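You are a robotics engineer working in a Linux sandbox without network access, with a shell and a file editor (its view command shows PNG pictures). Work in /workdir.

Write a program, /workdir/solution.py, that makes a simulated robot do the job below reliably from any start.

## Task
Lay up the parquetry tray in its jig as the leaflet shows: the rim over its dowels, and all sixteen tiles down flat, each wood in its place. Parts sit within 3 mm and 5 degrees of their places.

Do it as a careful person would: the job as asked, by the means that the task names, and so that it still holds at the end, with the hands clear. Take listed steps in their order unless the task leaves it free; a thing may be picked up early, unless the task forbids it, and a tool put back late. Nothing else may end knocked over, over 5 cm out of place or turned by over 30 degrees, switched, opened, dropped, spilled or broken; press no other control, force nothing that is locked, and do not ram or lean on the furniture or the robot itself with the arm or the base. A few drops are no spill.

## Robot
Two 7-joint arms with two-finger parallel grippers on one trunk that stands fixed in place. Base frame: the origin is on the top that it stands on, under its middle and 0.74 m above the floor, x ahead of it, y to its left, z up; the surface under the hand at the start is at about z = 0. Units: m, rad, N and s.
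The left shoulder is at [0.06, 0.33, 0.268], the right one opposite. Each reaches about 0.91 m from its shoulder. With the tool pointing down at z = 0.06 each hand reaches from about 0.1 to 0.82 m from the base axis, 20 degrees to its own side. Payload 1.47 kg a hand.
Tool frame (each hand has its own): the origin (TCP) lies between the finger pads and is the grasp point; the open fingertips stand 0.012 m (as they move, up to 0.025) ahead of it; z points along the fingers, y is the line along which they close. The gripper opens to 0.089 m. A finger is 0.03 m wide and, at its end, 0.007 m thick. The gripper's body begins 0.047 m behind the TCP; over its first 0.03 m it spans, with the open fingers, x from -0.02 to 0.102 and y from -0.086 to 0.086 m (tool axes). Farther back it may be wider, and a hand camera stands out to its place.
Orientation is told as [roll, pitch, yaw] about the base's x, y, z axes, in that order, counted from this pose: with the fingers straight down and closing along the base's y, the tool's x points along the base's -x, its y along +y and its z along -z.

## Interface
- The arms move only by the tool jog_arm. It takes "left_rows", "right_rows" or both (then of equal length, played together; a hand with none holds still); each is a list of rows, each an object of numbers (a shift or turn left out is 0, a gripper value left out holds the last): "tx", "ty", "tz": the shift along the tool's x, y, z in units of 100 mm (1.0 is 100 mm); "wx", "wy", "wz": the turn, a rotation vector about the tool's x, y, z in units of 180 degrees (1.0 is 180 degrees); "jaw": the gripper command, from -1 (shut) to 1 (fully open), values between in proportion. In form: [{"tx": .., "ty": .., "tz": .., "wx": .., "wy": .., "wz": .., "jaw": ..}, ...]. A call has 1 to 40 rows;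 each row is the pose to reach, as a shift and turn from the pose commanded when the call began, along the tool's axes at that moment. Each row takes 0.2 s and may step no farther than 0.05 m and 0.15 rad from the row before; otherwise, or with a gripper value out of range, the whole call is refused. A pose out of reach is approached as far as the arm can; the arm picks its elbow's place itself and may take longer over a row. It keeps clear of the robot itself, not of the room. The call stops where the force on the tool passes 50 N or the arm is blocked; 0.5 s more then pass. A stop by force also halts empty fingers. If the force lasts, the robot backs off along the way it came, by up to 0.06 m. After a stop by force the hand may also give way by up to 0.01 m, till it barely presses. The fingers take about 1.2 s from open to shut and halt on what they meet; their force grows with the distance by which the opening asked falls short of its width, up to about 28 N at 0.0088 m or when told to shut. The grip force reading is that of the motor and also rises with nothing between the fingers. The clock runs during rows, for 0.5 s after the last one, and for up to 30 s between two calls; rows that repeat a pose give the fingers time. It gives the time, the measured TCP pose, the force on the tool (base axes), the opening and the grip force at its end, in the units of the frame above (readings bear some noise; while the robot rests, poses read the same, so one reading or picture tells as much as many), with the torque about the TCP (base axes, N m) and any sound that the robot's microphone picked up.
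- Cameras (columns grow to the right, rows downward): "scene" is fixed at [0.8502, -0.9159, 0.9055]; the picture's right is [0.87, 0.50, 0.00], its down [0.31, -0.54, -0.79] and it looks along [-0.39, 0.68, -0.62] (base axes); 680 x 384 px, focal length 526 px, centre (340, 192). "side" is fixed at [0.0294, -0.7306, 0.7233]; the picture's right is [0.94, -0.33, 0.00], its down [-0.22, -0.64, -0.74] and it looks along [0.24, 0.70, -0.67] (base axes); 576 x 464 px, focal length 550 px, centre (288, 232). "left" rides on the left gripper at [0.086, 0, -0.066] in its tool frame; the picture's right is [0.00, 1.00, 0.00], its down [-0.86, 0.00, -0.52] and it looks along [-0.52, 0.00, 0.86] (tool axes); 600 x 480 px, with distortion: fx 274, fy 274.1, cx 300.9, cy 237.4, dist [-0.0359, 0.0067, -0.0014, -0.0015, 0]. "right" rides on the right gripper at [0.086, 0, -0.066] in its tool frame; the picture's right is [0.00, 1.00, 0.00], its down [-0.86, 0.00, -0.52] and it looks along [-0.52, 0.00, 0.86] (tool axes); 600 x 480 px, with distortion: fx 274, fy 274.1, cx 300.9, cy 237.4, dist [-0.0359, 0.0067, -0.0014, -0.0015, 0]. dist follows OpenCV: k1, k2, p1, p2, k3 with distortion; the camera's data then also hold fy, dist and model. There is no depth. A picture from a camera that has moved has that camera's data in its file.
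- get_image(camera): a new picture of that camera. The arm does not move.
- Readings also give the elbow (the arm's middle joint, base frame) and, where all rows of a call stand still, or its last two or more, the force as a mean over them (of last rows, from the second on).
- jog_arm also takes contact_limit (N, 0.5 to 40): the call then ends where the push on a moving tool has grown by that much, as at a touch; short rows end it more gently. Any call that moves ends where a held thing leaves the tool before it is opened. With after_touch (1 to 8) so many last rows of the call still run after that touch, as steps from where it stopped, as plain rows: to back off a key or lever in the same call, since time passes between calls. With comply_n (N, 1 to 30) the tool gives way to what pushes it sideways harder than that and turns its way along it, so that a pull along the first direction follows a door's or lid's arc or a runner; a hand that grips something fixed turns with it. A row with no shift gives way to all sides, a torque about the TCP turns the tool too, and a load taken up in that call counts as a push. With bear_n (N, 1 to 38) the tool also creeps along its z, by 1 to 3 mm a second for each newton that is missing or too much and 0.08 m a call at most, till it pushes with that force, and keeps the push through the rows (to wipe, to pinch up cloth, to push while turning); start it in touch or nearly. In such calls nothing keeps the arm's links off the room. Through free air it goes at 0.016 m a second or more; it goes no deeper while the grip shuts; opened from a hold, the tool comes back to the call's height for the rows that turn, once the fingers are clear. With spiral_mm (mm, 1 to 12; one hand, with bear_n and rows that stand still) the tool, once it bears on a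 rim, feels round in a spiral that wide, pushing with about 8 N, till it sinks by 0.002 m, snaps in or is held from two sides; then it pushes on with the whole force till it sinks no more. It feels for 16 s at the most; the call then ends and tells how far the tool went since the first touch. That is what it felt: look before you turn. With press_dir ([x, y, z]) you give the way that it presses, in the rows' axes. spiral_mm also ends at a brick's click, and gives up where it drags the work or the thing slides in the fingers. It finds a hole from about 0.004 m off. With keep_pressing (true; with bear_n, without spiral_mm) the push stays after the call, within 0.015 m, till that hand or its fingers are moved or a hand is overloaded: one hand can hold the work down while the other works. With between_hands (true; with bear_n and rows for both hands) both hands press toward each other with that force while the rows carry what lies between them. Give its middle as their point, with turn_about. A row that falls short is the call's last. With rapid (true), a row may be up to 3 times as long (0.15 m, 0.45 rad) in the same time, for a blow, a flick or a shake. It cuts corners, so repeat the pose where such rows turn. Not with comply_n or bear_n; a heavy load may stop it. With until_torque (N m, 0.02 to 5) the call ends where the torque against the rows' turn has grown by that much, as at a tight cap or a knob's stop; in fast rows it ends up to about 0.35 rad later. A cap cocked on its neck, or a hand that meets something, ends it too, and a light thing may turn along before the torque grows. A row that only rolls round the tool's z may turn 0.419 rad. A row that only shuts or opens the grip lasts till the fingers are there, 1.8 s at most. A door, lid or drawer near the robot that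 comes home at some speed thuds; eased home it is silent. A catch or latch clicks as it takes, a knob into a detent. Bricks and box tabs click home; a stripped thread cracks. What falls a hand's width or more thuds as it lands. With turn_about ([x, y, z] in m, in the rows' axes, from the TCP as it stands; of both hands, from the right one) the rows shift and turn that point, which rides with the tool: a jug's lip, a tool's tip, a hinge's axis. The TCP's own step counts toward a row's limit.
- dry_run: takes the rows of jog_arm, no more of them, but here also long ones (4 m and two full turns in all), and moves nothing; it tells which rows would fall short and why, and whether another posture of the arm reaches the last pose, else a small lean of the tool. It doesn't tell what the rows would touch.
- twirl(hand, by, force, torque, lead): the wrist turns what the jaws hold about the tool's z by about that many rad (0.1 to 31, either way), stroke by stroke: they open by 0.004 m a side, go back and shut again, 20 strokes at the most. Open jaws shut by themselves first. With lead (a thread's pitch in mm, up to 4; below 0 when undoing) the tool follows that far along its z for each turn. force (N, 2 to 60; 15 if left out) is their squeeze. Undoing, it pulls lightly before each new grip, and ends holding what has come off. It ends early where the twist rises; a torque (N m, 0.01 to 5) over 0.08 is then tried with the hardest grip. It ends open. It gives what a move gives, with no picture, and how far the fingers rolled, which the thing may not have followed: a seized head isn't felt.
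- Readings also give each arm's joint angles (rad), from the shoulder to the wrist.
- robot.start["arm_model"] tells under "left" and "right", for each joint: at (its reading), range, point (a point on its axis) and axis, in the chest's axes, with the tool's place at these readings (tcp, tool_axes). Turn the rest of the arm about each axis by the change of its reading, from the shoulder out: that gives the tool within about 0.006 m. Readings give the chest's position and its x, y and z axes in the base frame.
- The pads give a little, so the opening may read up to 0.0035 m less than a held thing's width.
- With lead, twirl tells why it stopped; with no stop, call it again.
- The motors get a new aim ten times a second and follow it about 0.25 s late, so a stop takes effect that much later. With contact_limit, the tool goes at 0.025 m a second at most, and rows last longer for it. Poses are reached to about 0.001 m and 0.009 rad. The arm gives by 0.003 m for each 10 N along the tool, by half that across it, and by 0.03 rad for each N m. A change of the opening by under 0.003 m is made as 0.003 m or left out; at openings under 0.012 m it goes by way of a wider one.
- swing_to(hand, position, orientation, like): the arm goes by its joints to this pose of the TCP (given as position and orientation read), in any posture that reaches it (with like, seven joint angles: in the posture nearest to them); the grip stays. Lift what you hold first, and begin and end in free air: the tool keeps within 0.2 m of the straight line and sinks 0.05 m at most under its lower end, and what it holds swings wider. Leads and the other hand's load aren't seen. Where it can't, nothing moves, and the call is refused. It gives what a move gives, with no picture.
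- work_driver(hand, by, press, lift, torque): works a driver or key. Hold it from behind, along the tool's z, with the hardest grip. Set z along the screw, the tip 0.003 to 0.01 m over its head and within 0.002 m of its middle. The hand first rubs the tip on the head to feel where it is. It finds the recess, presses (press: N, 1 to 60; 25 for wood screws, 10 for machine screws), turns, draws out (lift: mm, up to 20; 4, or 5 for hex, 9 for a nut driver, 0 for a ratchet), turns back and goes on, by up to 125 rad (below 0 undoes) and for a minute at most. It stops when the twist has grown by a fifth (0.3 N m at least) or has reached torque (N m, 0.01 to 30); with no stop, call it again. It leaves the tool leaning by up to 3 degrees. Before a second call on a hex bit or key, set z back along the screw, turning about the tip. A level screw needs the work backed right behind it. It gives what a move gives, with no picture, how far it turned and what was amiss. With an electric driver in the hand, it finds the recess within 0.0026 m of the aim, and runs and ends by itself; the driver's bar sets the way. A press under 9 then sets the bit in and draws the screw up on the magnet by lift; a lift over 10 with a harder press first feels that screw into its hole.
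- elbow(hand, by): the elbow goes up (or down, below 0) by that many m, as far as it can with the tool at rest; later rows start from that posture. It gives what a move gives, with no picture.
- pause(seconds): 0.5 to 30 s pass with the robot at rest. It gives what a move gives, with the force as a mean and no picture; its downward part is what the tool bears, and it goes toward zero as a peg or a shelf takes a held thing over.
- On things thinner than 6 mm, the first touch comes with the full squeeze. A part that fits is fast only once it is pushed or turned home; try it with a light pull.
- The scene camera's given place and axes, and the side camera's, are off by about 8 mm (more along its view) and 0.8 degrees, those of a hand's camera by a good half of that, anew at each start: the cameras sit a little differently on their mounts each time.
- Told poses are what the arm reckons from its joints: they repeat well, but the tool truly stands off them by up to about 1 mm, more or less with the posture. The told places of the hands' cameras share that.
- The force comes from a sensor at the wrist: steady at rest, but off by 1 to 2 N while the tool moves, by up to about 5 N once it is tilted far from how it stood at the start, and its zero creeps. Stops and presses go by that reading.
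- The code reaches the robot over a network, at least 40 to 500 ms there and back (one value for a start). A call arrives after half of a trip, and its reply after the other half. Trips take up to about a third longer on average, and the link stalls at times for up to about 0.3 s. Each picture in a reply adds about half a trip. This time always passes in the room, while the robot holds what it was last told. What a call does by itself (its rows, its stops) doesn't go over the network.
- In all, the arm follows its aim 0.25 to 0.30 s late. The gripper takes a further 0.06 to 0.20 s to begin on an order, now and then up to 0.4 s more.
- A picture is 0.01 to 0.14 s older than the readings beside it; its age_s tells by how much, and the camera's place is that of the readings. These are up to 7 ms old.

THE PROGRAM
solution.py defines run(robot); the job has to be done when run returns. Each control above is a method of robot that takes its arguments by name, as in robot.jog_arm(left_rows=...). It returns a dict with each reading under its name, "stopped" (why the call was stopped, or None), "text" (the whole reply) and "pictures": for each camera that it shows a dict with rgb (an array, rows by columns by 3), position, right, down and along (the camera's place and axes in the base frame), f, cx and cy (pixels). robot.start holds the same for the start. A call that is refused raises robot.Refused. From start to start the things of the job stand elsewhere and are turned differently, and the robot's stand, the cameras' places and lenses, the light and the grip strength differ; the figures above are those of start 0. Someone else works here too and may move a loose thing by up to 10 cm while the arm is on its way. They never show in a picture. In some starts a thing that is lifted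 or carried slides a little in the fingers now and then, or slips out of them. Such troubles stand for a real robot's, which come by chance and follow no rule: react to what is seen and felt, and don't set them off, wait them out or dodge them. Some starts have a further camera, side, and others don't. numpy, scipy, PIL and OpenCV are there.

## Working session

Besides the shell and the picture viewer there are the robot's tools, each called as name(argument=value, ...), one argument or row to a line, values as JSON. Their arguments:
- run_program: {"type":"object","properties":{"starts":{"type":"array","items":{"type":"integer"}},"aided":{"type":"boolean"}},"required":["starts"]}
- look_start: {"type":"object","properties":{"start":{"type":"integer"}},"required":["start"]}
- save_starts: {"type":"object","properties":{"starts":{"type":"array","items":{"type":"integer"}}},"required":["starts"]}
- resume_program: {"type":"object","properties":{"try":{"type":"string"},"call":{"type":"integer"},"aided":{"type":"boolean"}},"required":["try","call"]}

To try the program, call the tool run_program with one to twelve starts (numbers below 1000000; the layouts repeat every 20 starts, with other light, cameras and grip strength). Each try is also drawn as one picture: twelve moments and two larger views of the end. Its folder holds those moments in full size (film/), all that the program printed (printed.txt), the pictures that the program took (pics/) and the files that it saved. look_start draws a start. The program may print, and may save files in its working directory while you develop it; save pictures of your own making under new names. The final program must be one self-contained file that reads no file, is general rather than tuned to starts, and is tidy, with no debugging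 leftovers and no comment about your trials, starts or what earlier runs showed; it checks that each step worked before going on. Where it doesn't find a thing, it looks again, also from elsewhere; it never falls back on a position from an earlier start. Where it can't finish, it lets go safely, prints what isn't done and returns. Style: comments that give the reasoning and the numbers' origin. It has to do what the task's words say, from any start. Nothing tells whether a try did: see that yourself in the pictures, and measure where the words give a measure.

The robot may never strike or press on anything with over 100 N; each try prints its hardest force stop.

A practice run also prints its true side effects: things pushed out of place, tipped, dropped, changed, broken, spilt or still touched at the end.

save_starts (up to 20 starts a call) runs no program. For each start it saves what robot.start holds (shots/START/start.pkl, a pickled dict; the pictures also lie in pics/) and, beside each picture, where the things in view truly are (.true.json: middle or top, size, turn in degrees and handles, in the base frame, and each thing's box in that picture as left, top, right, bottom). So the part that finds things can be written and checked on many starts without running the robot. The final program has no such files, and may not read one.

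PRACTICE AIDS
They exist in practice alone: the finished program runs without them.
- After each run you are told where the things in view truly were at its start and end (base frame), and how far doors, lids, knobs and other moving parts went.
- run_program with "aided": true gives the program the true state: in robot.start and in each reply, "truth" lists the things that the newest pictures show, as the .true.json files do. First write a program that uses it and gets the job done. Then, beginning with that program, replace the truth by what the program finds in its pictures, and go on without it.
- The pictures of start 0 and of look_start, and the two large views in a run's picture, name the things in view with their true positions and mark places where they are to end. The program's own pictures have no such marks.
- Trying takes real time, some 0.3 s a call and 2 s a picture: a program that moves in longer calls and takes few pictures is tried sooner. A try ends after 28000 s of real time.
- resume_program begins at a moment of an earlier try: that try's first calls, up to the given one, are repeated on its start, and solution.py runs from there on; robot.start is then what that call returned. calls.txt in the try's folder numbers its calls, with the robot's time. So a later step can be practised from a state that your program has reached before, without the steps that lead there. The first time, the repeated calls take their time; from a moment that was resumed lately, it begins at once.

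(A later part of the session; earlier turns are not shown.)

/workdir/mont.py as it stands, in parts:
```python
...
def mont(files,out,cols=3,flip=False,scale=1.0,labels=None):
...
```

```bash
cd /workdir && ls && cat vis0.py vis1.py dims.py
```

```text
body.py
dims.py
explib.py
kin.py
mont.py
pics
runs
shots
solution.py
src
start0
t1.py
tab.py
vis0.py
vis1.py
import numpy as np, cv2
from scipy.spatial.transform import Rotation as Rot
def frame(p=(0,0,0),R=np.eye(3)):
    T=np.eye(4); T[:3,:3]=R; T[:3,3]=p; return T
def flat(x,y,z=0.,yaw=0.):
    c,s=np.cos(yaw),np.sin(yaw); return frame((x,y,z),[[c,-s,0],[s,c,0],[0,0,1]])
def nudge(v): return frame(v[:3],cv2.Rodrigues(np.asarray(v[3:],float))[0])
def inv(T): return frame(-T[:3,:3].T@T[:3,3],T[:3,:3].T)
def app(T,P): return np.asarray(P)@T[:3,:3].T+T[:3,3]
def unit(v): return v/np.maximum(np.linalg.norm(v,axis=-1,keepdims=True),1e-12)
_a=unit(np.array([-0.5176,0,0.8556]))
MOUNT=frame((0.086,0,-0.066),np.array([[0,1,0],np.cross(_a,[0,1,0]),_a]).T)
class View:
    def __init__(s,pic):
        s.rgb=pic['rgb']; s.img=cv2.GaussianBlur(pic['rgb'].astype(np.float32),(0,0),0.7)
        U,_,V=np.linalg.svd(np.array([pic['right'],pic['down'],pic['along']]).T)
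        s.told=frame(pic['position'],U@V); s.cam=s.told.copy()
        s.f=np.array([pic['f'],pic.get('fy',pic['f'])]); s.c=np.array([pic['cx'],pic['cy']]); s.k=np.array(pic.get('dist',[0]*5),float)
    def pix(s,Pc):
        xy=Pc[...,:2]/np.maximum(Pc[...,2:],1e-3); xy=np.clip(xy,-2,2); x,y=xy[...,0],xy[...,1]; r=x*x+y*y; k1,k2,p1,p2,k3=s.k
        g=1+r*(k1+r*(k2+r*k3))
        return np.stack([x*g+2*p1*x*y+p2*(r+2*x*x),y*g+p1*(r+2*y*y)+2*p2*x*y],-1)*s.f+s.c
    def project(s,P): return s.pix(app(inv(s.cam),P))
    def ray(s,uv):
        K=np.array([[s.f[0],0,s.c[0]],[0,s.f[1],s.c[1]],[0,0,1]])
        n=cv2.undistortPoints(np.array(uv,float).reshape(-1,1,2),K,s.k).reshape(-1,2)
        return np.c_[n,np.ones(len(n))]@s.cam[:3,:3].T
    def on(s,uv,z):
        d=s.ray(uv); o=s.cam[:3,3]; return o+d*((z-o[2])/d[:,2:])
    def sample(s,uv):
        m=uv.astype(np.float32); sh=m.shape[:-1]; m=m.reshape(sh[0],-1,2)
        return cv2.remap(s.img,m[...,0],m[...,1],cv2.INTER_LINEAR,borderMode=cv2.BORDER_REPLICATE).reshape(sh+(3,))
from vis0 import *
import json,pickle
UP=np.array([0,0,1.])
def inset(poly,d):
    poly=np.asarray(poly,float); t=unit(np.roll(poly,-1,0)-poly); n=np.c_[t[:,1],-t[:,0]]; m=np.roll(n,1,0)
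    return poly-d*(n+m)/(1+(n*m).sum(1))[:,None]
def ngon(c,r,n=16):
    a=np.arange(n)*2*np.pi/n; return np.asarray(c)+r*np.c_[np.cos(a),np.sin(a)]
class Prism:
    def __init__(s,poly,z0,z1,r=0.0005,skip=(),crease=True):
        poly=np.asarray(poly,float)
        if cv2.contourArea(poly.astype(np.float32),True)<0: poly=poly[::-1]
        s.poly=poly; s.z0=z0; s.z1=z1; s.r=r
        t=unit(np.roll(poly,-1,0)-poly); n=np.c_[t[:,1],-t[:,0],np.zeros(len(t))]
        s.N=np.vstack([n,UP,-UP]); s.D=np.r_[(n[:,:2]*poly).sum(1),z1,-z0]
        c=inset(poly,r); top=np.c_[c,np.full(len(c),z1-r)]; bot=np.c_[c,np.full(len(c),z0+r)]
        E=[]
        for i in range(len(c)):
            j=(i+1)%len(c)
            if i in skip: continue
            E.append((top[i],top[j],n[i],UP,crease)); E.append((bot[i],bot[j],n[i],-UP,False)); 
            if j not in skip: E.append((bot[j],top[j],n[i],n[j],False))
        s.A,s.B,s.n1,s.n2,s.crease=[np.array(x) for x in zip(*E)]
    def hides(s,o,P,grow=0.001,sink=0.0007):
        D=s.D+np.r_[np.full(len(s.D)-2,grow),-sink,0]
        den=(P-o)@s.N.T; num=D-s.N@o
        with np.errstate(all='ignore'): t=num/den
        t0=np.where(den<0,t,0).max(1); t1=np.where(den>=0,t,1).min(1)
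        return t0<np.minimum(t1,1)
    def pick(s,o,f,step):
        """edge index and fraction of visible samples"""
        v=o-s.A; f1=(unit(v)*s.n1).sum(1); f2=(unit(v)*s.n2).sum(1)
        sil=(f1>0)!=(f2>0); use=sil|(s.crease&(f1>0.1)&(f2>0.1))
        ang=np.linalg.norm(unit(s.A-o)-unit(s.B-o),axis=1)*f
        idx=[];fr=[]
        for e in np.nonzero(use)[0]:
            if len(s.poly)>8: n=max(1,int(ang[e]/step)); u=(np.arange(n)+.5)/n
            else:
                if ang[e]<8: continue
                n=max(1,int((ang[e]-5)/step)); m=2.5/ang[e]; u=m+(1-2*m)*(np.arange(n)+.5)/n
            idx+=[e]*n; fr+=list(u)
        idx=np.array(idx,int); return idx,np.array(fr),sil[idx]
    def points(s,o,idx,fr,sil):
        A,B=s.A[idx],s.B[idx]; t=unit(B-A); X=A+(B-A)*fr[:,None]
        mid=unit(s.n1[idx]+s.n2[idx]); m=unit(np.cross(t,X-o)); m*=np.sign((m*mid).sum(1))[:,None]
        return X+s.r*np.where(sil[:,None],m,mid),t
class Ring:
    def __init__(s,c,r,z): s.c=np.asarray(c); s.r=r; s.z=z
    def hides(s,o,P,*a): return np.zeros(len(P),bool)
    def pick(s,o,f,step): return np.zeros(16,int),np.arange(16)*np.pi/8,np.ones(16,bool)
    def points(s,o,idx,fr,sil):
        return np.c_[s.c+s.r*np.c_[np.cos(fr),np.sin(fr)],np.full(len(fr),s.z)],np.c_[-np.sin(fr),np.cos(fr),0*fr]
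def find_edges(v,P,t,w):
    uv=v.project(P); tt=unit(v.project(P+1e-4*t)-uv); n=np.c_[-tt[:,1],tt[:,0]]
    d=np.arange(-w-1,w+1.01,0.5)
    prof=sum(v.sample(uv[:,None]+d[None,:,None]*n[:,None]+k*tt[:,None]) for k in(-1,0,1))/3
    g=np.linalg.norm(prof[:,2:]-prof[:,:-2],axis=2); d=d[1:-1]
    pk=(g[:,1:-1]>=g[:,2:])&(g[:,1:-1]>g[:,:-2])
    sc=np.where(pk,np.sqrt(g[:,1:-1])*np.exp(-0.5*(d[1:-1]/w)**2),0); i=sc.argmax(1)+1; r=np.arange(len(i))
    a,b,c=g[r,i-1],g[r,i],g[r,i+1]; off=d[i]+0.25*(a-c)/np.minimum(a-2*b+c,-1e-6)
    return uv+off[:,None]*n,n,np.where(sc.max(1)>0,b,0)
def tipz(g): return np.interp(g,[0,0.0224,0.0445,0.0581,0.075,0.0887],[0.0242,0.0252,0.0236,0.0214,0.0170,0.012])
def fingers(g):
    z=tipz(g); out=[]
    for sg in(1,-1):
        for y1,za,zb in((0.0075,0.024,0),(0.016,0.05,0.016),(0.05,0.09,0.04)):
            out.append(Prism([(-.016,sg*g/2),(.016,sg*g/2),(.016,sg*(g/2+y1)),(-.016,sg*(g/2+y1))],z-za,z-zb))
    return out
def loadlog(f):
    V=[]
    for e in pickle.load(open(f,'rb')):
        if 'dist' not in e['pic']: continue
        v=View(e['pic']); v.gap=e['rep'][e['hand']+'_finger_gap']; v.hand=e['hand']; v.e=e; V.append(v)
    return V
def loadpng(f,gap=0.0887):
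    c=json.load(open(f+'.json')); c['rgb']=cv2.imread(f+'.png')[...,::-1].copy(); v=View(c); v.gap=gap; v.hand=f.split('_')[-1]; v.e=None; return v
from vis1 import *
from scipy.optimize import least_squares
from kin import rot
import sys
np.set_printoptions(precision=2,suppress=True,linewidth=200)
S=np.sqrt(3)/2
D0=dict(bx=125,by=172,bz=9,hx=104.6,hy=145.8,hz=19,dx=95.6,dy=50,ex=47.8,ey=107.8,dr=4,dz=43,dc=1.2,ts=49.7,tr=0.8,tz=14,rl=170,rw=18,rz=26,rh=50,ro=0,hr=4.5,rr=0.5,el=120,eh=60,ew=18)
def shapes(D):
    d={k:v/1000 for k,v in D.items()}; g=d.get
    bx,by,hx,hy=g('bx'),g('by'),g('hx'),g('hy'); k=hy-hx/np.sqrt(3)
    jig=[Prism([(-bx,-by),(bx,-by),(bx,by),(-bx,by)],0,g('bz'),g('rr')),Prism([(0,-hy),(hx,-k),(hx,k),(0,hy),(-hx,k),(-hx,-k)],g('bz'),g('hz'),g('rr'))]
    for x,y in((g('dx'),g('dy')),(g('ex'),g('ey'))):
        for a in(1,-1):
            for b in(1,-1):
                p=Prism(ngon((a*x,b*y),g('dr')/np.cos(np.pi/32)),g('hz'),g('dz'),g('dc'),crease=False)
                m=(p.A[:,2]<0.03); p.A[m,2]-=g('dc')*.4; m=(p.B[:,2]<0.03); p.B[m,2]-=g('dc')*.4
                jig.append(p)
    s=g('ts'); tile=[Prism([(s*S,0),(0,s/2),(-s*S,0),(0,-s/2)],0,g('tz'),g('tr'))]
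    l,w=g('rl')/2,g('rw')/2; i=l-2*w/np.sqrt(3)
    rail=[Prism([(-l,-w),(l,-w),(i,w),(-i,w)],0,g('rz'),g('rr'))]+[Ring((a*g('rh'),g('ro')),g('hr'),g('rz')) for a in(1,-1)]
    L,w=g('el'),g('ew'); end=[]
    for a in(1,-1):
        t=np.array([-.5,a*S]); n=np.array([-S,-a*.5]); P=[0*t,L*t,(L-w/np.sqrt(3))*t+w*n,w/np.sqrt(3)*t+w*n]
        end.append(Prism(P,0,g('rz'),g('rr'),skip=(3,))); end.append(Ring(g('eh')*t+w/2*n,g('hr'),g('rz')))
    return dict(jig=jig,tile=tile,rail=rail,end=end)
class Fit:
    def __init__(s,V,objs,free):
        s.V=V; s.objs=objs; s.free=free; s.hands=sorted(set(v.hand for v in V))
        s.x=np.zeros(7*len(s.hands)+3*len(objs)+len(free)+6*len(V)); s.f0=V[0].f.copy()
    def unpack(s,x):
        k=0; H={}
        for h in s.hands: H[h]=x[k:k+7]; k+=7
        O=[flat(o[1]+x[k+3*i]/1e3,o[2]+x[k+3*i+1]/1e3,0,o[3]+x[k+3*i+2]/1e3) for i,o in enumerate(s.objs)]; k+=3*len(O)
        D=dict(D0)
        for n in s.free: D[n]+=x[k]; k+=1
        E=x[k:].reshape(-1,6)
        return H,O,D,E
    def setcam(s,v,H,e):
        T=v.told@inv(MOUNT); T=frame(T[:3,3]+e[:3]/1e3,nudge(e/1e3)[:3,:3]@T[:3,:3])
        v.cam=T@MOUNT@nudge(H[v.hand][:6]/1e3); v.tool=T; v.f=s.f0*(1+H[v.hand][6]/1e3)
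    def measure(s,w):
        H,O,D,E=s.unpack(s.x); SH=shapes(D); s.M=[]
        for vi,(v,e) in enumerate(zip(s.V,E)):
            s.setcam(v,H,e); o=v.cam[:3,3]; fg=fingers(v.gap)
            for oi,(ob,T) in enumerate(zip(s.objs,O)):
                for pi,p in enumerate(SH[ob[0]]):
                    ol=app(inv(T),o); idx,fr,sil=p.pick(ol,274,5)
                    if not len(idx): continue
                    X,t=p.points(ol,idx,fr,sil); P=app(T,X); uv=v.project(P)
                    ok=(app(inv(v.cam),P)[:,2]>0.04)&(uv>5).all(1)&(uv<[595,410]).all(1)&(np.linalg.norm(P-o,axis=1)<(0.45 if ob[0]=='jig' else 0.3))
                    if ob[0]=='jig' and pi==1: ok&=X[:,2]>0.015
                    if not ok.any(): continue
                    for q in fg: ok&=~q.hides(app(inv(v.tool),o),app(inv(v.tool),P),0.002,-0.002)
                    for oj,(o2,T2) in enumerate(zip(s.objs,O)):
                        for pj,q in enumerate(SH[o2[0]]):
                            if (oj,pj)!=(oi,pi) and not(oj==oi and isinstance(p,Ring)): ok&=~q.hides(app(inv(T2),o),app(inv(T2),P),0.001,0.002)
                    if not ok.any(): continue
                    m,n,g=find_edges(v,P[ok],t[ok]@T[:3,:3].T,w); k=g>4
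                    wt=np.where(sil[ok],1,0.5)*np.minimum(1,g/15)
                    s.M.append((vi,oi,pi,idx[ok][k],fr[ok][k],sil[ok][k],m[k],n[k],wt[k]))
    def res(s,x,only=None):
        H,O,D,E=s.unpack(x)
        key=tuple(D.values())
        if getattr(s,'key',None)!=key: s.SH=shapes(D); s.key=key
        for v,e in zip(s.V,E): s.setcam(v,H,e)
        r=[]
        for j,(vi,oi,pi,idx,fr,sil,m,n,wt) in enumerate(s.M):
            if only and not only(vi,oi): r.append(s.last[j]); continue
            v=s.V[vi]; X,_=s.SH[s.objs[oi][0]][pi].points(app(inv(O[oi]),v.cam[:3,3]),idx,fr,sil)
            r.append(((v.project(app(O[oi],X))-m)*n).sum(1))
        if only is None: s.last=r
        return np.concatenate(r)
    def step(s,c,sig=(0.5,1.5),fs=10):
        r=s.res(s.x); J=np.zeros((len(r),len(s.x))); nh=7*len(s.hands); no=nh+3*len(s.objs); nd=no+len(s.free)
        for i in range(len(s.x)):
            x=s.x.copy(); x[i]+=0.01
            only=(lambda v,o:o==(i-nh)//3) if nh<=i<no else (lambda v,o:v==(i-nd)//6) if i>=nd else (lambda v,o:True)
            J[:,i]=(s.res(x,only)-r)/0.01
        wt=np.concatenate([m[-1] for m in s.M])
        P=np.r_[np.tile([10,10,10,15,15,15,fs],len(s.hands)),np.tile([30,30,100],len(s.objs)),np.full(len(s.free),5.),np.tile([sig[0]]*3+[sig[1]]*3,len(s.V))]**-2.
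        d=np.zeros(len(s.x))
        for _ in range(6):
            rr=r+J@d; W=wt/(1+(rr/c)**2)**2/0.7**2
            d=-np.linalg.solve(J.T@(W[:,None]*J)+np.diag(P),J.T@(W*r)+P*s.x)
        s.x+=d; r=s.res(s.x); print('n',len(r),'med',np.median(abs(r)).round(3),'inl',(abs(r)<1).mean().round(3))
    def draw(s,vi,sc=2):
        v=s.V[vi]; im=cv2.resize(v.rgb[...,::-1],None,fx=sc,fy=sc,interpolation=cv2.INTER_CUBIC)
        for m,r in zip(s.M,s.last):
            if m[0]==vi:
                for p,rr in zip(m[6]+m[7]*r[:,None],r): cv2.circle(im,tuple(np.round(((p+.5)*sc-.5)*16).astype(int)),16,(0,255,0) if abs(rr)<.7 else (0,0,255),-1,cv2.LINE_AA,4)
        return im
    def report(s):
        H,O,D,E=s.unpack(s.x); print(H); print({k:round(float(D[k]),2) for k in s.free}); print(E)
        for o,T in zip(s.objs,O): print(o[0],(T[:2,3]*1e3),np.degrees(np.arctan2(T[1,0],T[0,0])).round(2),end=' | ')
if __name__=='__main__':
    V=[v for v in loadlog('runs/004_start4/log.pkl') if v.hand=='right' and v.e['tag']=='cal']
    V+=[loadpng('runs/003_start4/pics/%s_right'%n,g) for n,g in(('016',.0887),('018',.0887),('020',.0887),('023',.0445),('006',.0887),('009',.0887))]
    objs=[('jig',0.31,0,0)]
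    F=Fit(V,objs,['bx','by'])
    for w,c in((14,8),(12,6),(8,4),(5,2)): F.measure(w); F.step(c,fs=0.1)
    F.report(); H,O,D,E=F.unpack(F.x); D0.update(D)
    T=json.load(open('shots/4/pics/000_scene.true.json'))['things']
    objs+=[({'rim rail':'rail'}.get(t['name'],'tile'),t['centre'][0],t['centre'][1],np.radians(t['yaw'])) for t in T if t['name']!='rim end']
    G=Fit(V,objs,[k for k in D0 if k not in('tz','rz','el','eh','ew')]); G.x[:10]=F.x[:10]
    for w,c in((7,3),(6,3),(4,2),(3,1),(2,1),(2,.7)): G.measure(w); G.step(c)
    G.report()
    from mont import mont
    mont([G.draw(i,1.5) for i in(0,5,8,9)],'pics/a.png',2)
```

```bash
cd /workdir && cat kin.py explib.py body.py mont.py; ls shots/4 shots/4/pics runs/*
```

```text
import numpy as np, pickle
from scipy.spatial.transform import Rotation as Rot
R0=np.diag([-1.,1,-1])
def rot(rpy): return Rot.from_euler('xyz',rpy).as_matrix()@R0
def expm(w):
    t=np.linalg.norm(w)
    if t<1e-12: return np.eye(3)
    k=w/t; K=np.array([[0,-k[2],k[1]],[k[2],0,-k[0]],[-k[1],k[0],0]])
    return np.eye(3)+np.sin(t)*K+(1-np.cos(t))*K@K
class Kin:
    def __init__(s,start,h):
        m=start['arm_model'][h]; c=np.array(start['chest position'])
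        s.at=np.array(m['at']); s.P=np.array(m['point'])+c; s.A=np.array(m['axis']); s.A/=np.linalg.norm(s.A,axis=1)[:,None]
        s.tcp=np.array(m['tcp'])+c; s.R=np.array(m['tool_axes']).T; s.lim=np.array(m['range'])
    def fk(s,q):
        R=np.eye(3); t=np.zeros(3); P=[];A=[]
        for i in range(7):
            P.append(R@s.P[i]+t); A.append(R@s.A[i])
            Ri=expm(s.A[i]*(q[i]-s.at[i])); t=t+R@(s.P[i]-Ri@s.P[i]); R=R@Ri
        return R@s.tcp+t,R@s.R,np.array(P),np.array(A)
    def ik(s,q,p,R,it=20,W=np.ones(7)):
        q=q.copy()
        for _ in range(it):
            p0,R0_,P,A=s.fk(q)
            e=np.r_[p-p0,Rot.from_matrix(R@R0_.T).as_rotvec()]
            if np.abs(e).max()<1e-5: break
            J=np.vstack([np.cross(A,p0-P).T,A.T])*W
            q+=W*(J.T@np.linalg.solve(J@J.T+1e-6*np.eye(6),e))
        return q
if __name__=='__main__':
    import re
    np.set_printoptions(precision=3,suppress=True,linewidth=200)
    st=pickle.load(open('shots/4/start.pkl','rb'))
    for h in('left','right'):
        K=Kin(st,h); p,R,P,A=K.fk(np.zeros(7)); print(h,p,R,P,A,sep='\n')
    K=Kin(st,'right'); q=K.at.copy(); p=np.array(st['right_position']); o=np.zeros(3)
    for l in open('runs/004_start4/printed.txt'):
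        if not l.startswith('right go'): continue
        b=re.findall(r'\[(.*?)\]',l); v=[np.array([float(x) for x in re.split('[ ,]+',t.strip())]) for t in b]
        for f in np.linspace(0,1,30)[1:]: q=K.ik(q,p+f*(v[0]-p),rot(o+f*(v[1]-o)))
        p,o=v[0],v[1]; print(q,v[4]); q=v[4].copy()
import numpy as np, time, pickle, os
from scipy.spatial.transform import Rotation as Rot
R0=np.diag([-1.,1,-1])
def rot(rpy): return Rot.from_euler('xyz',rpy).as_matrix()@R0
def rpy(R): return Rot.from_matrix(R@R0).as_euler('xyz')
def ypl(yaw,pitch=0,lean=(0,0)): return Rot.from_rotvec([lean[0],lean[1],0]).as_matrix()@rot([0,pitch,yaw])
def expm(w): return Rot.from_rotvec(w).as_matrix()
LOG=[]; F=open('out.txt','w')
def out(*a): print(*a,file=F,flush=True)
class Kin:
    def __init__(s,start,h):
        m=start['arm_model'][h]; c=np.array(start['chest position'])
        s.at=np.array(m['at']); s.P=np.array(m['point'])+c; s.A=np.array(m['axis']); s.A/=np.linalg.norm(s.A,axis=1)[:,None]
        s.tcp=np.array(m['tcp'])+c; s.R=np.array(m['tool_axes']).T; s.lim=np.array(m['range'])
    def fk(s,q):
        R=np.eye(3); t=np.zeros(3); P=[];A=[]
        for i in range(7):
            P.append(R@s.P[i]+t); A.append(R@s.A[i])
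            Ri=expm(s.A[i]*(q[i]-s.at[i])); t=t+R@(s.P[i]-Ri@s.P[i]); R=R@Ri
        return R@s.tcp+t,R@s.R,np.array(P),np.array(A)
    def ik(s,q,p,R,it=60):
        q=q.copy()
        for _ in range(it):
            p0,R0_,P,A=s.fk(q)
            e=np.r_[p-p0,Rot.from_matrix(R@R0_.T).as_rotvec()]
            if np.abs(e).max()<1e-5: break
            J=np.vstack([np.cross(A,p0-P).T,A.T])
            d=J.T@np.linalg.solve(J@J.T+1e-5*np.eye(6),e); q+=d/max(1,np.abs(d).max()/0.3)
        return q
def row(d,w,jaw=None):
    r=dict(zip(['tx','ty','tz','wx','wy','wz'],[float(v) for v in list(d*10)+list(w/np.pi)]))
    if jaw is not None: r['jaw']=float(jaw)
    return r
class Arm:
    def __init__(s,robot,name):
        s.r=robot; s.n=name; s.sync(robot.start); s.K=Kin(robot.start,name); s.sg=1 if name=='left' else -1
        s.base=np.array([0.06,0.33*s.sg])
    def sync(s,rep):
        s.rep=rep; s.p=np.array(rep[s.n+'_position']); s.R=rot(rep[s.n+'_orientation'])
    def show(s,tag,p,R):
        rep=s.rep
        out(s.n,tag,np.round(p,4),'err',((np.array(rep[s.n+'_position'])-p)*1000).round(1),(Rot.from_matrix(rot(rep[s.n+'_orientation'])@R.T).as_rotvec()*1000).round(0),rep[s.n+'_joint angles'],rep[s.n+'_finger_gap'],rep[s.n+'_ft_force'],rep['stopped'],rep['time_s'])
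    def like(s,p,R):
        d=np.array(p[:2])-s.base; az=np.arctan2(d[1],d[0]); yaw=np.arctan2(-R[0,1],R[1,1])
        psi=(az-yaw)%(2*np.pi)-np.pi
        q=np.array([-s.sg*az,0,0,2.0,0,1.14,-s.sg*psi])
        return s.K.ik(q,np.array(p),R)
    def swing(s,p,R):
        q=s.like(p,R)
        try: rep=s.r.swing_to(hand=s.n,position=[float(v) for v in p],orientation=[float(v) for v in rpy(R)],like=[float(v) for v in q])
        except s.r.Refused as e:
            out('REFUSED',p,q.round(2),e); return False
        s.rep=rep; s.p=np.array(p); s.R=R; s.show('swing '+str(q.round(2)),p,R); return True
    def go(s,p,R=None,jaw=None,hold=1,step=0.045,**kw):
        p=np.array(p,float); R=s.R if R is None else R
        d=s.R.T@(p-s.p); w=Rot.from_matrix(s.R.T@R).as_rotvec()
        n=int(max(1,np.ceil(max(np.linalg.norm(d)/step,np.linalg.norm(w)/0.14))))
        rep=s.r.jog_arm(**{s.n+'_rows':[row(d*i/n,w*i/n,jaw) for i in list(range(1,n+1))+[n]*hold]},**kw)
        s.p=p; s.R=R; s.rep=rep; s.show('go',p,R)
        if rep['stopped'] or np.linalg.norm(np.array(rep[s.n+'_position'])-p)>0.003:
            out(rep['text']); out({k:v for k,v in rep.items() if k not in('text','truth') and not k.startswith(('left_','right_'))}); s.sync(rep)
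        return rep
    def dry(s,poses):
        rows=[row(s.R.T@(np.array(p)-s.p),Rot.from_matrix(s.R.T@R).as_rotvec()) for p,R in poses]
        try: return s.r.dry_run(**{s.n+'_rows':rows})['text']
        except s.r.Refused as e: return 'REFUSED '+str(e)
    def pic(s,tag,cam=None):
        r=s.r.get_image(camera=cam or s.n)
        LOG.append(dict(tag=tag,hand=s.n,cmd=(s.p.copy(),s.R.copy()),rep={k:v for k,v in s.rep.items() if k not in('pictures','truth')},pic=r['pictures'][cam or s.n],truth=r.get('truth')))
    def lookpose(s,target,dist,pitch,yaw):
        R=rot([0,pitch,yaw]); cam=np.array([0.086,0,-0.066]); ax=np.array([-0.40,0,0.917])
        return np.array(target)-R@(cam+ax*dist),R
def run(robot):
    L=Arm(robot,'left'); R=Arm(robot,'right'); D=np.radians
    L.swing([0.06,0.70,0.25],ypl(D(270)))
    R.swing([0.28,0.20,0.15],ypl(D(250)))
    R.pic('side','side'); R.pic('scene','scene')
    out('--- other arm near left base')
    for az in (-60,-30,0,20):
      for psi in (60,90,135,180,225,270,300):
        yaw=D(80+psi); poses=[]
        u=np.array([np.cos(D(az)),np.sin(D(az)),0]); b=np.array([0.06,0.33,0.03])
        poses.append(([0.28,0.2,0.1],ypl((yaw+D(250))/2)))
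        poses.append((b+0.2*u,ypl(yaw)))
        for r in np.arange(0.19,0.085,-0.01): poses.append((b+r*u,ypl(yaw)))
        out(az,psi,R.dry(poses)[:260])
    R.swing([0.36,-0.33,0.12],ypl(D(180)))
    out('--- own arm near base')
    for lean in (0,15,30):
      for psi in (45,90,135,180,225,270):
        yaw=D(psi); b=np.array([0.06,-0.33,0.03]); u=np.array([1.,0,0]); ln=(0,D(lean))
        poses=[([0.36,-0.33,0.1],ypl((yaw+D(180))/2)),(b+0.28*u,ypl(yaw,0,ln))]
        for r in np.arange(0.27,0.085,-0.01): poses.append((b+r*u,ypl(yaw,0,ln)))
        out(lean,psi,R.dry(poses)[:260])
    out('--- near pole')
    R.swing([0.28,-0.05,0.12],ypl(D(230)))
    for y in (0,-0.06):
      for psi in (60,135,180,225,300):
        yaw=D(60+psi)
        poses=[([0.28,-0.05,0.1],ypl((yaw+D(230))/2)),([0.22,y,0.03],ypl(yaw))]
        for r in np.arange(0.21,0.05,-0.01): poses.append(([r,y,0.03],ypl(yaw)))
        out(y,psi,R.dry(poses)[:260])
    out('--- small steps')
    p=np.array([0.29,0.0,0.07]); R.go(p); R.pic('step')
    for d in ([0.3,0,0],[0.3,0,0],[0.3,0,0],[-0.3,0,0],[-0.3,0,0],[0,0.3,0],[0,0.3,0],[0,-0.3,0],[0,0,-0.3],[0,0,-0.3],[0,0,0.3],[0,0,-10],[0,0,10],[5,5,0],[-5,-5,0],[0,0,0]):
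        p=p+np.array(d)/1000; R.go(p); R.pic('step')
    for y in (0.3,0.6,0.9,0.6,0.3,0):
        R.go(p,ypl(D(230+y))); R.pic('step')
    out('--- touch')
    for jaw in (1,0.3,0,-0.5,-1):
        R.go([0.29,0,0.07],jaw=jaw,hold=5); R.pic('jaw')
        R.go([0.29,0,0.05]); R.go([0.29,0,0.015],contact_limit=3)
        out(robot.pause(seconds=0.5)['text'])
    R.go([0.29,0,0.07])
    pickle.dump(LOG,open('log.pkl','wb'))
import sys, cv2, numpy as np, os
def mont(files,out,cols=3,flip=False,scale=1.0,labels=None):
    ims=[cv2.imread(f) if isinstance(f,str) else f for f in files]
    if flip: ims=[np.ascontiguousarray(i[::-1,::-1]) for i in ims]
    if scale!=1: ims=[cv2.resize(i,None,fx=scale,fy=scale,interpolation=cv2.INTER_CUBIC if scale>1 else cv2.INTER_AREA) for i in ims]
    h=max(i.shape[0] for i in ims); w=max(i.shape[1] for i in ims)
    rows=(len(ims)+cols-1)//cols
    M=np.zeros((rows*h,cols*w,3),np.uint8)
    for k,i in enumerate(ims):
        M[(k//cols)*h:(k//cols)*h+i.shape[0],(k%cols)*w:(k%cols)*w+i.shape[1]]=i
        lab=labels[k] if labels else (os.path.basename(files[k])[:-4] if isinstance(files[k],str) else str(k))
        cv2.putText(M,lab,((k%cols)*w+5,(k//cols)*h+18),0,0.55,(0,255,255),2)
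    cv2.imwrite(out,M)
if __name__=='__main__':
    mont(sys.argv[3:],'/workdir/pics/a.png',int(sys.argv[1]),scale=float(sys.argv[2]))
runs/002_start4:
pics

runs/003_start4:
calls.txt
film
film.png
pics
printed.txt
solution.py

runs/004_start0:
calls.txt
film
film.png
log.pkl
pics
printed.txt
solution.py

runs/004_start14:
calls.txt
film
film.png
log.pkl
pics
printed.txt
solution.py

runs/004_start4:
calls.txt
film
film.png
log.pkl
pics
printed.txt
solution.py

runs/004_start6:
calls.txt
film
film.png
log.pkl
pics
printed.txt
solution.py

runs/005_start4:
calls.txt
film
film.png
log.pkl
out.txt
pics
printed.txt
solution.py

shots/4:
pics
start.pkl

shots/4/pics:
000_left.json
000_left.png
000_left.true.json
000_right.json
000_right.png
000_right.true.json
000_scene.json
000_scene.png
000_scene.true.json
000_side.json
000_side.png
000_side.true.json
```

```bash
cd /workdir && python3 mont.py 2 1.3 start0/pics/000_scene.png start0/pics/000_side.png start0/pics/000_right.png start0/pics/000_left.png; cat shots/4/pics/000_scene.true.json | head -c 1500; ls runs/003_start4/pics | head -80
```

```text
{"time_s": 0.0, "things": [{"name": "rim rail", "centre": [0.487, 0.107, 0.013], "size": [0.17, 0.018, 0.026], "yaw": -111.0, "tilt": 0, "foot_top_z": [0.0, 0.026], "box": [362, 286, 453, 326]}, {"name": "rim end", "centre": [0.221, -0.483, 0.013], "size": [0.09, 0.209, 0.026], "yaw": -72.0, "tilt": 0, "foot_top_z": [0.0, 0.026], "box": [117, 159, 165, 224]}, {"name": "rim rail", "centre": [0.477, -0.094, 0.013], "size": [0.17, 0.018, 0.026], "yaw": -82.0, "tilt": 0, "foot_top_z": [0.0, 0.026], "box": [243, 287, 338, 305]}, {"name": "rim end", "centre": [0.231, 0.463, 0.013], "size": [0.09, 0.209, 0.026], "yaw": 89.0, "tilt": 0, "foot_top_z": [0.0, 0.026], "box": [549, 192, 607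, 268]}, {"name": "maple tile", "centre": [0.465, 0.242, 0.007], "size": [0.086, 0.05, 0.014], "yaw": -121.0, "tilt": 0, "foot_top_z": [0.0, 0.014], "box": [459, 297, 504, 325]}, {"name": "maple tile", "centre": [0.381, -0.229, 0.007], "size": [0.086, 0.05, 0.014], "yaw": -78.0, "tilt": 0, "foot_top_z": [0.0, 0.014], "box": [210, 243, 254, 265]}, {"name": "maple tile", "centre": [0.386, 0.334, 0.007], "size": [0.086, 0.05, 0.014], "yaw": -120.0, "tilt": 0, "foot_top_z": [0.0, 0.014], "box": [505, 269, 551, 295]}, {"name": "maple tile", "centre": [0.185, -0.233, 0.007], "size": [0.086, 0.05, 0.014], "yaw": -68.0, "tilt": 0, "foot_top_z": [0.0, 0.014], "box": [235, 183, 273, 200]}, {"name": "maple tile", "centre": [0.307, 0.242, 0.007], "size": [0.086, 0.05, 0.014], "yaw": -120.0, "tilt": 0, "foot_top_z":000_left.json
000_left.png
000_right.json
000_right.png
000_scene.json
000_scene.png
000_side.json
000_side.png
004_right.json
004_right.png
006_right.json
006_right.png
009_right.json
009_right.png
011_right.json
011_right.png
013_right.json
013_right.png
016_right.json
016_right.png
018_right.json
018_right.png
020_right.json
020_right.png
023_right.json
023_right.png
025_right.json
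025_right.png
027_right.json
027_right.png
```

View /workdir/pics/a.png

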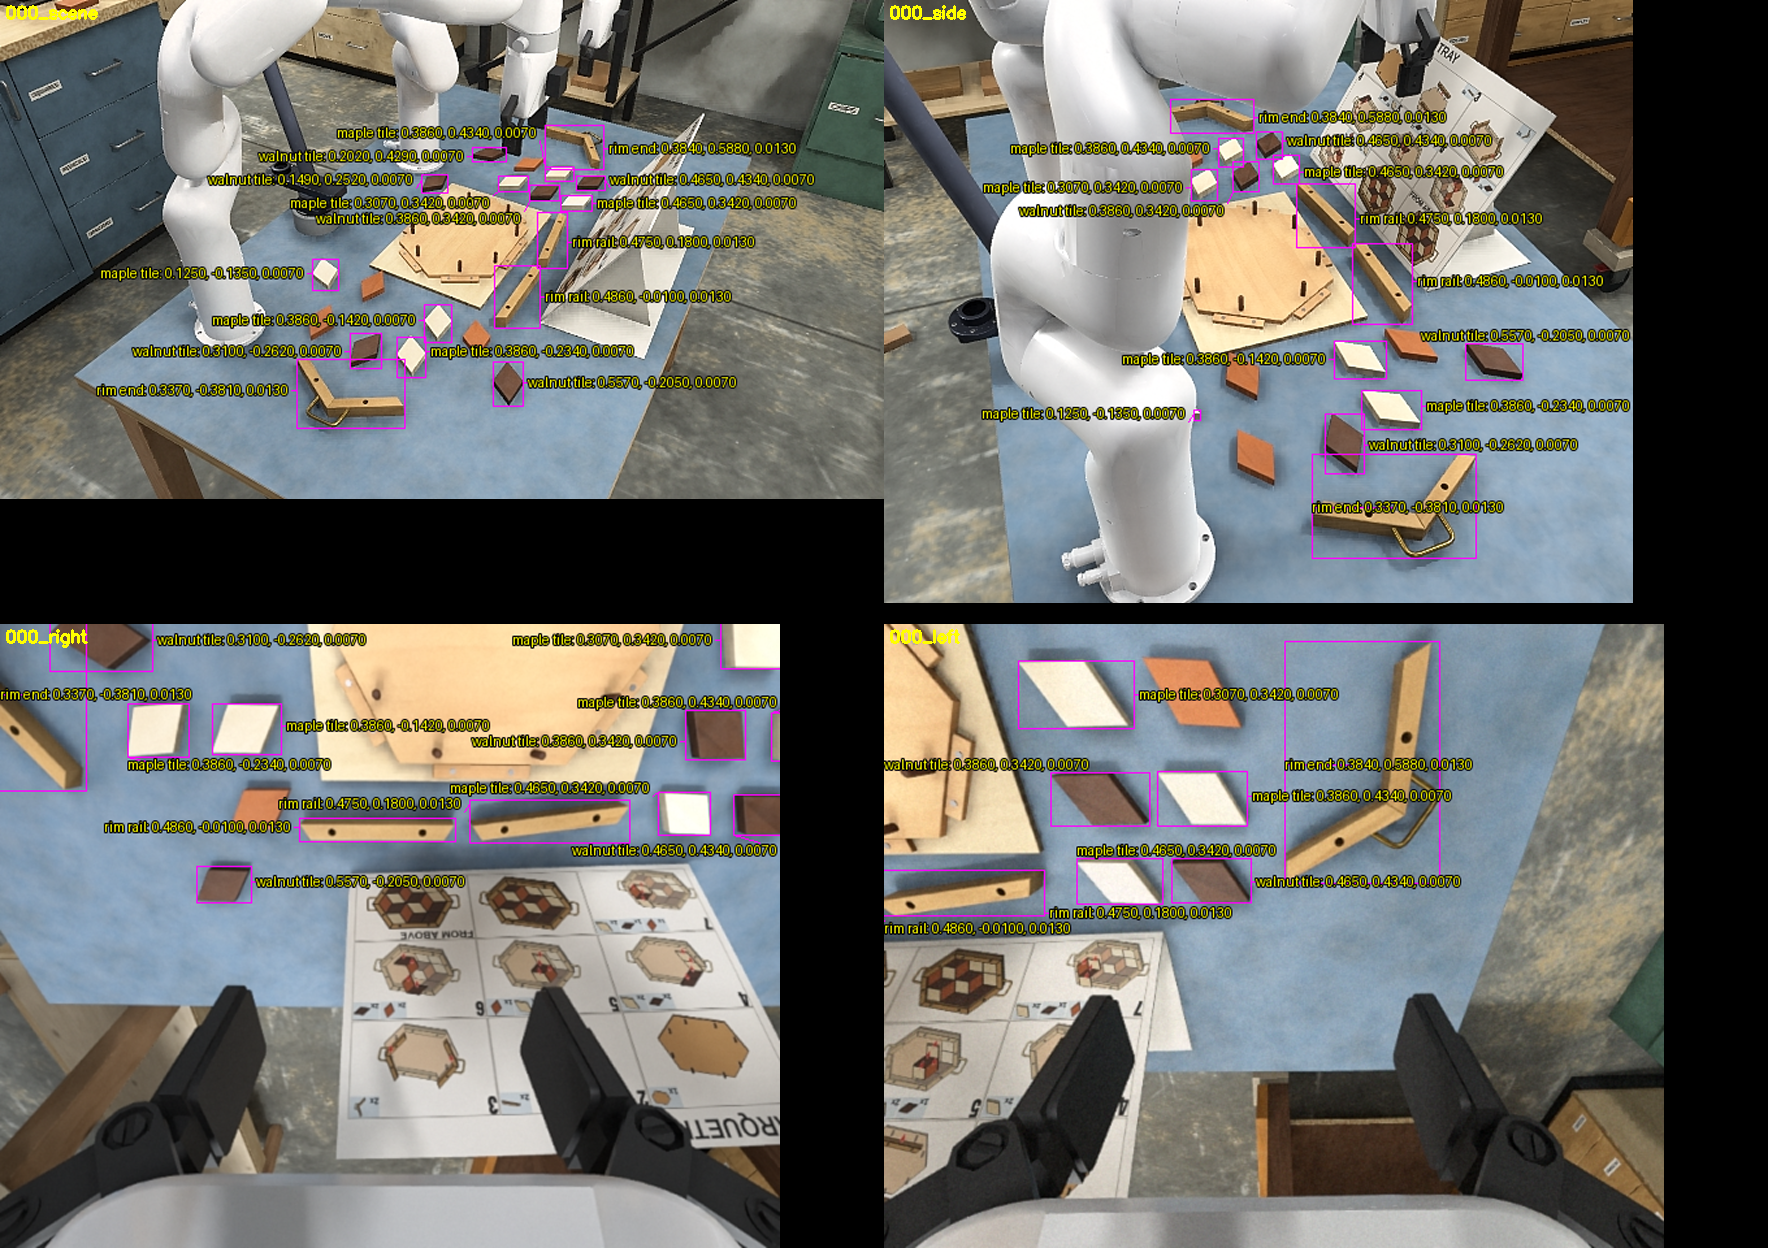

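```bash
cd /workdir && cat > maps.py <<'E'
import json,glob,numpy as np,cv2
from mont import mont
S=np.sqrt(3)/2
ims=[]
for s in range(20):
    T={}
    for f in glob.glob(f'shots/{s}/pics/*.true.json'):
        for t in json.load(open(f))['things']: T[(t['name'],tuple(t['centre']))]=t
    im=np.full((260,520,3),255,np.uint8); k=340
    P=lambda p:np.round(np.c_[260-np.atleast_2d(p)[:,1]*k,245-np.atleast_2d(p)[:,0]*k]).astype(np.int32)
    for b in((0.06,0.33),(0.06,-0.33)):
        cv2.circle(im,tuple(P(np.array(b))[0]),int(.06*k),(150,150,150),-1); cv2.circle(im,tuple(P(np.array(b))[0]),int(.19*k),(200,200,200),1)
    for t in T.values():
        a=np.radians(t['yaw']); R=np.array([[np.cos(a),-np.sin(a)],[np.sin(a),np.cos(a)]]); c=np.array(t['centre'][:2]); w,h=t['size'][0]/2,t['size'][1]/2
        if 'tile' in t['name']: p=[(w,0),(0,h),(-w,0),(0,-h)]
        else: p=[(w,h),(-w,h),(-w,-h),(w,-h)]
        cv2.polylines(im,[P(np.array(p)@R.T+c)],True,(0,0,0) if 'wal' in t['name'] else (0,0,255) if 'rim' in t['name'] else (255,0,0),1)
    ims.append(im)
mont(ims,'pics/a.png',4,labels=[str(i) for i in range(20)])
E
python3 maps.py; python3 - <<'E'
import cv2
im=cv2.imread('/workdir/runs/003_start4/pics/004_right.png')
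print(im.shape)
E
python3 -c "
from mont import mont
mont(['runs/003_start4/pics/%s_right.png'%n for n in ('004','006','009','011','013','016','018','020','023','025','027')],'pics/b.png',4,scale=0.7,flip=True)"
```

```text
(480, 600, 3)
```

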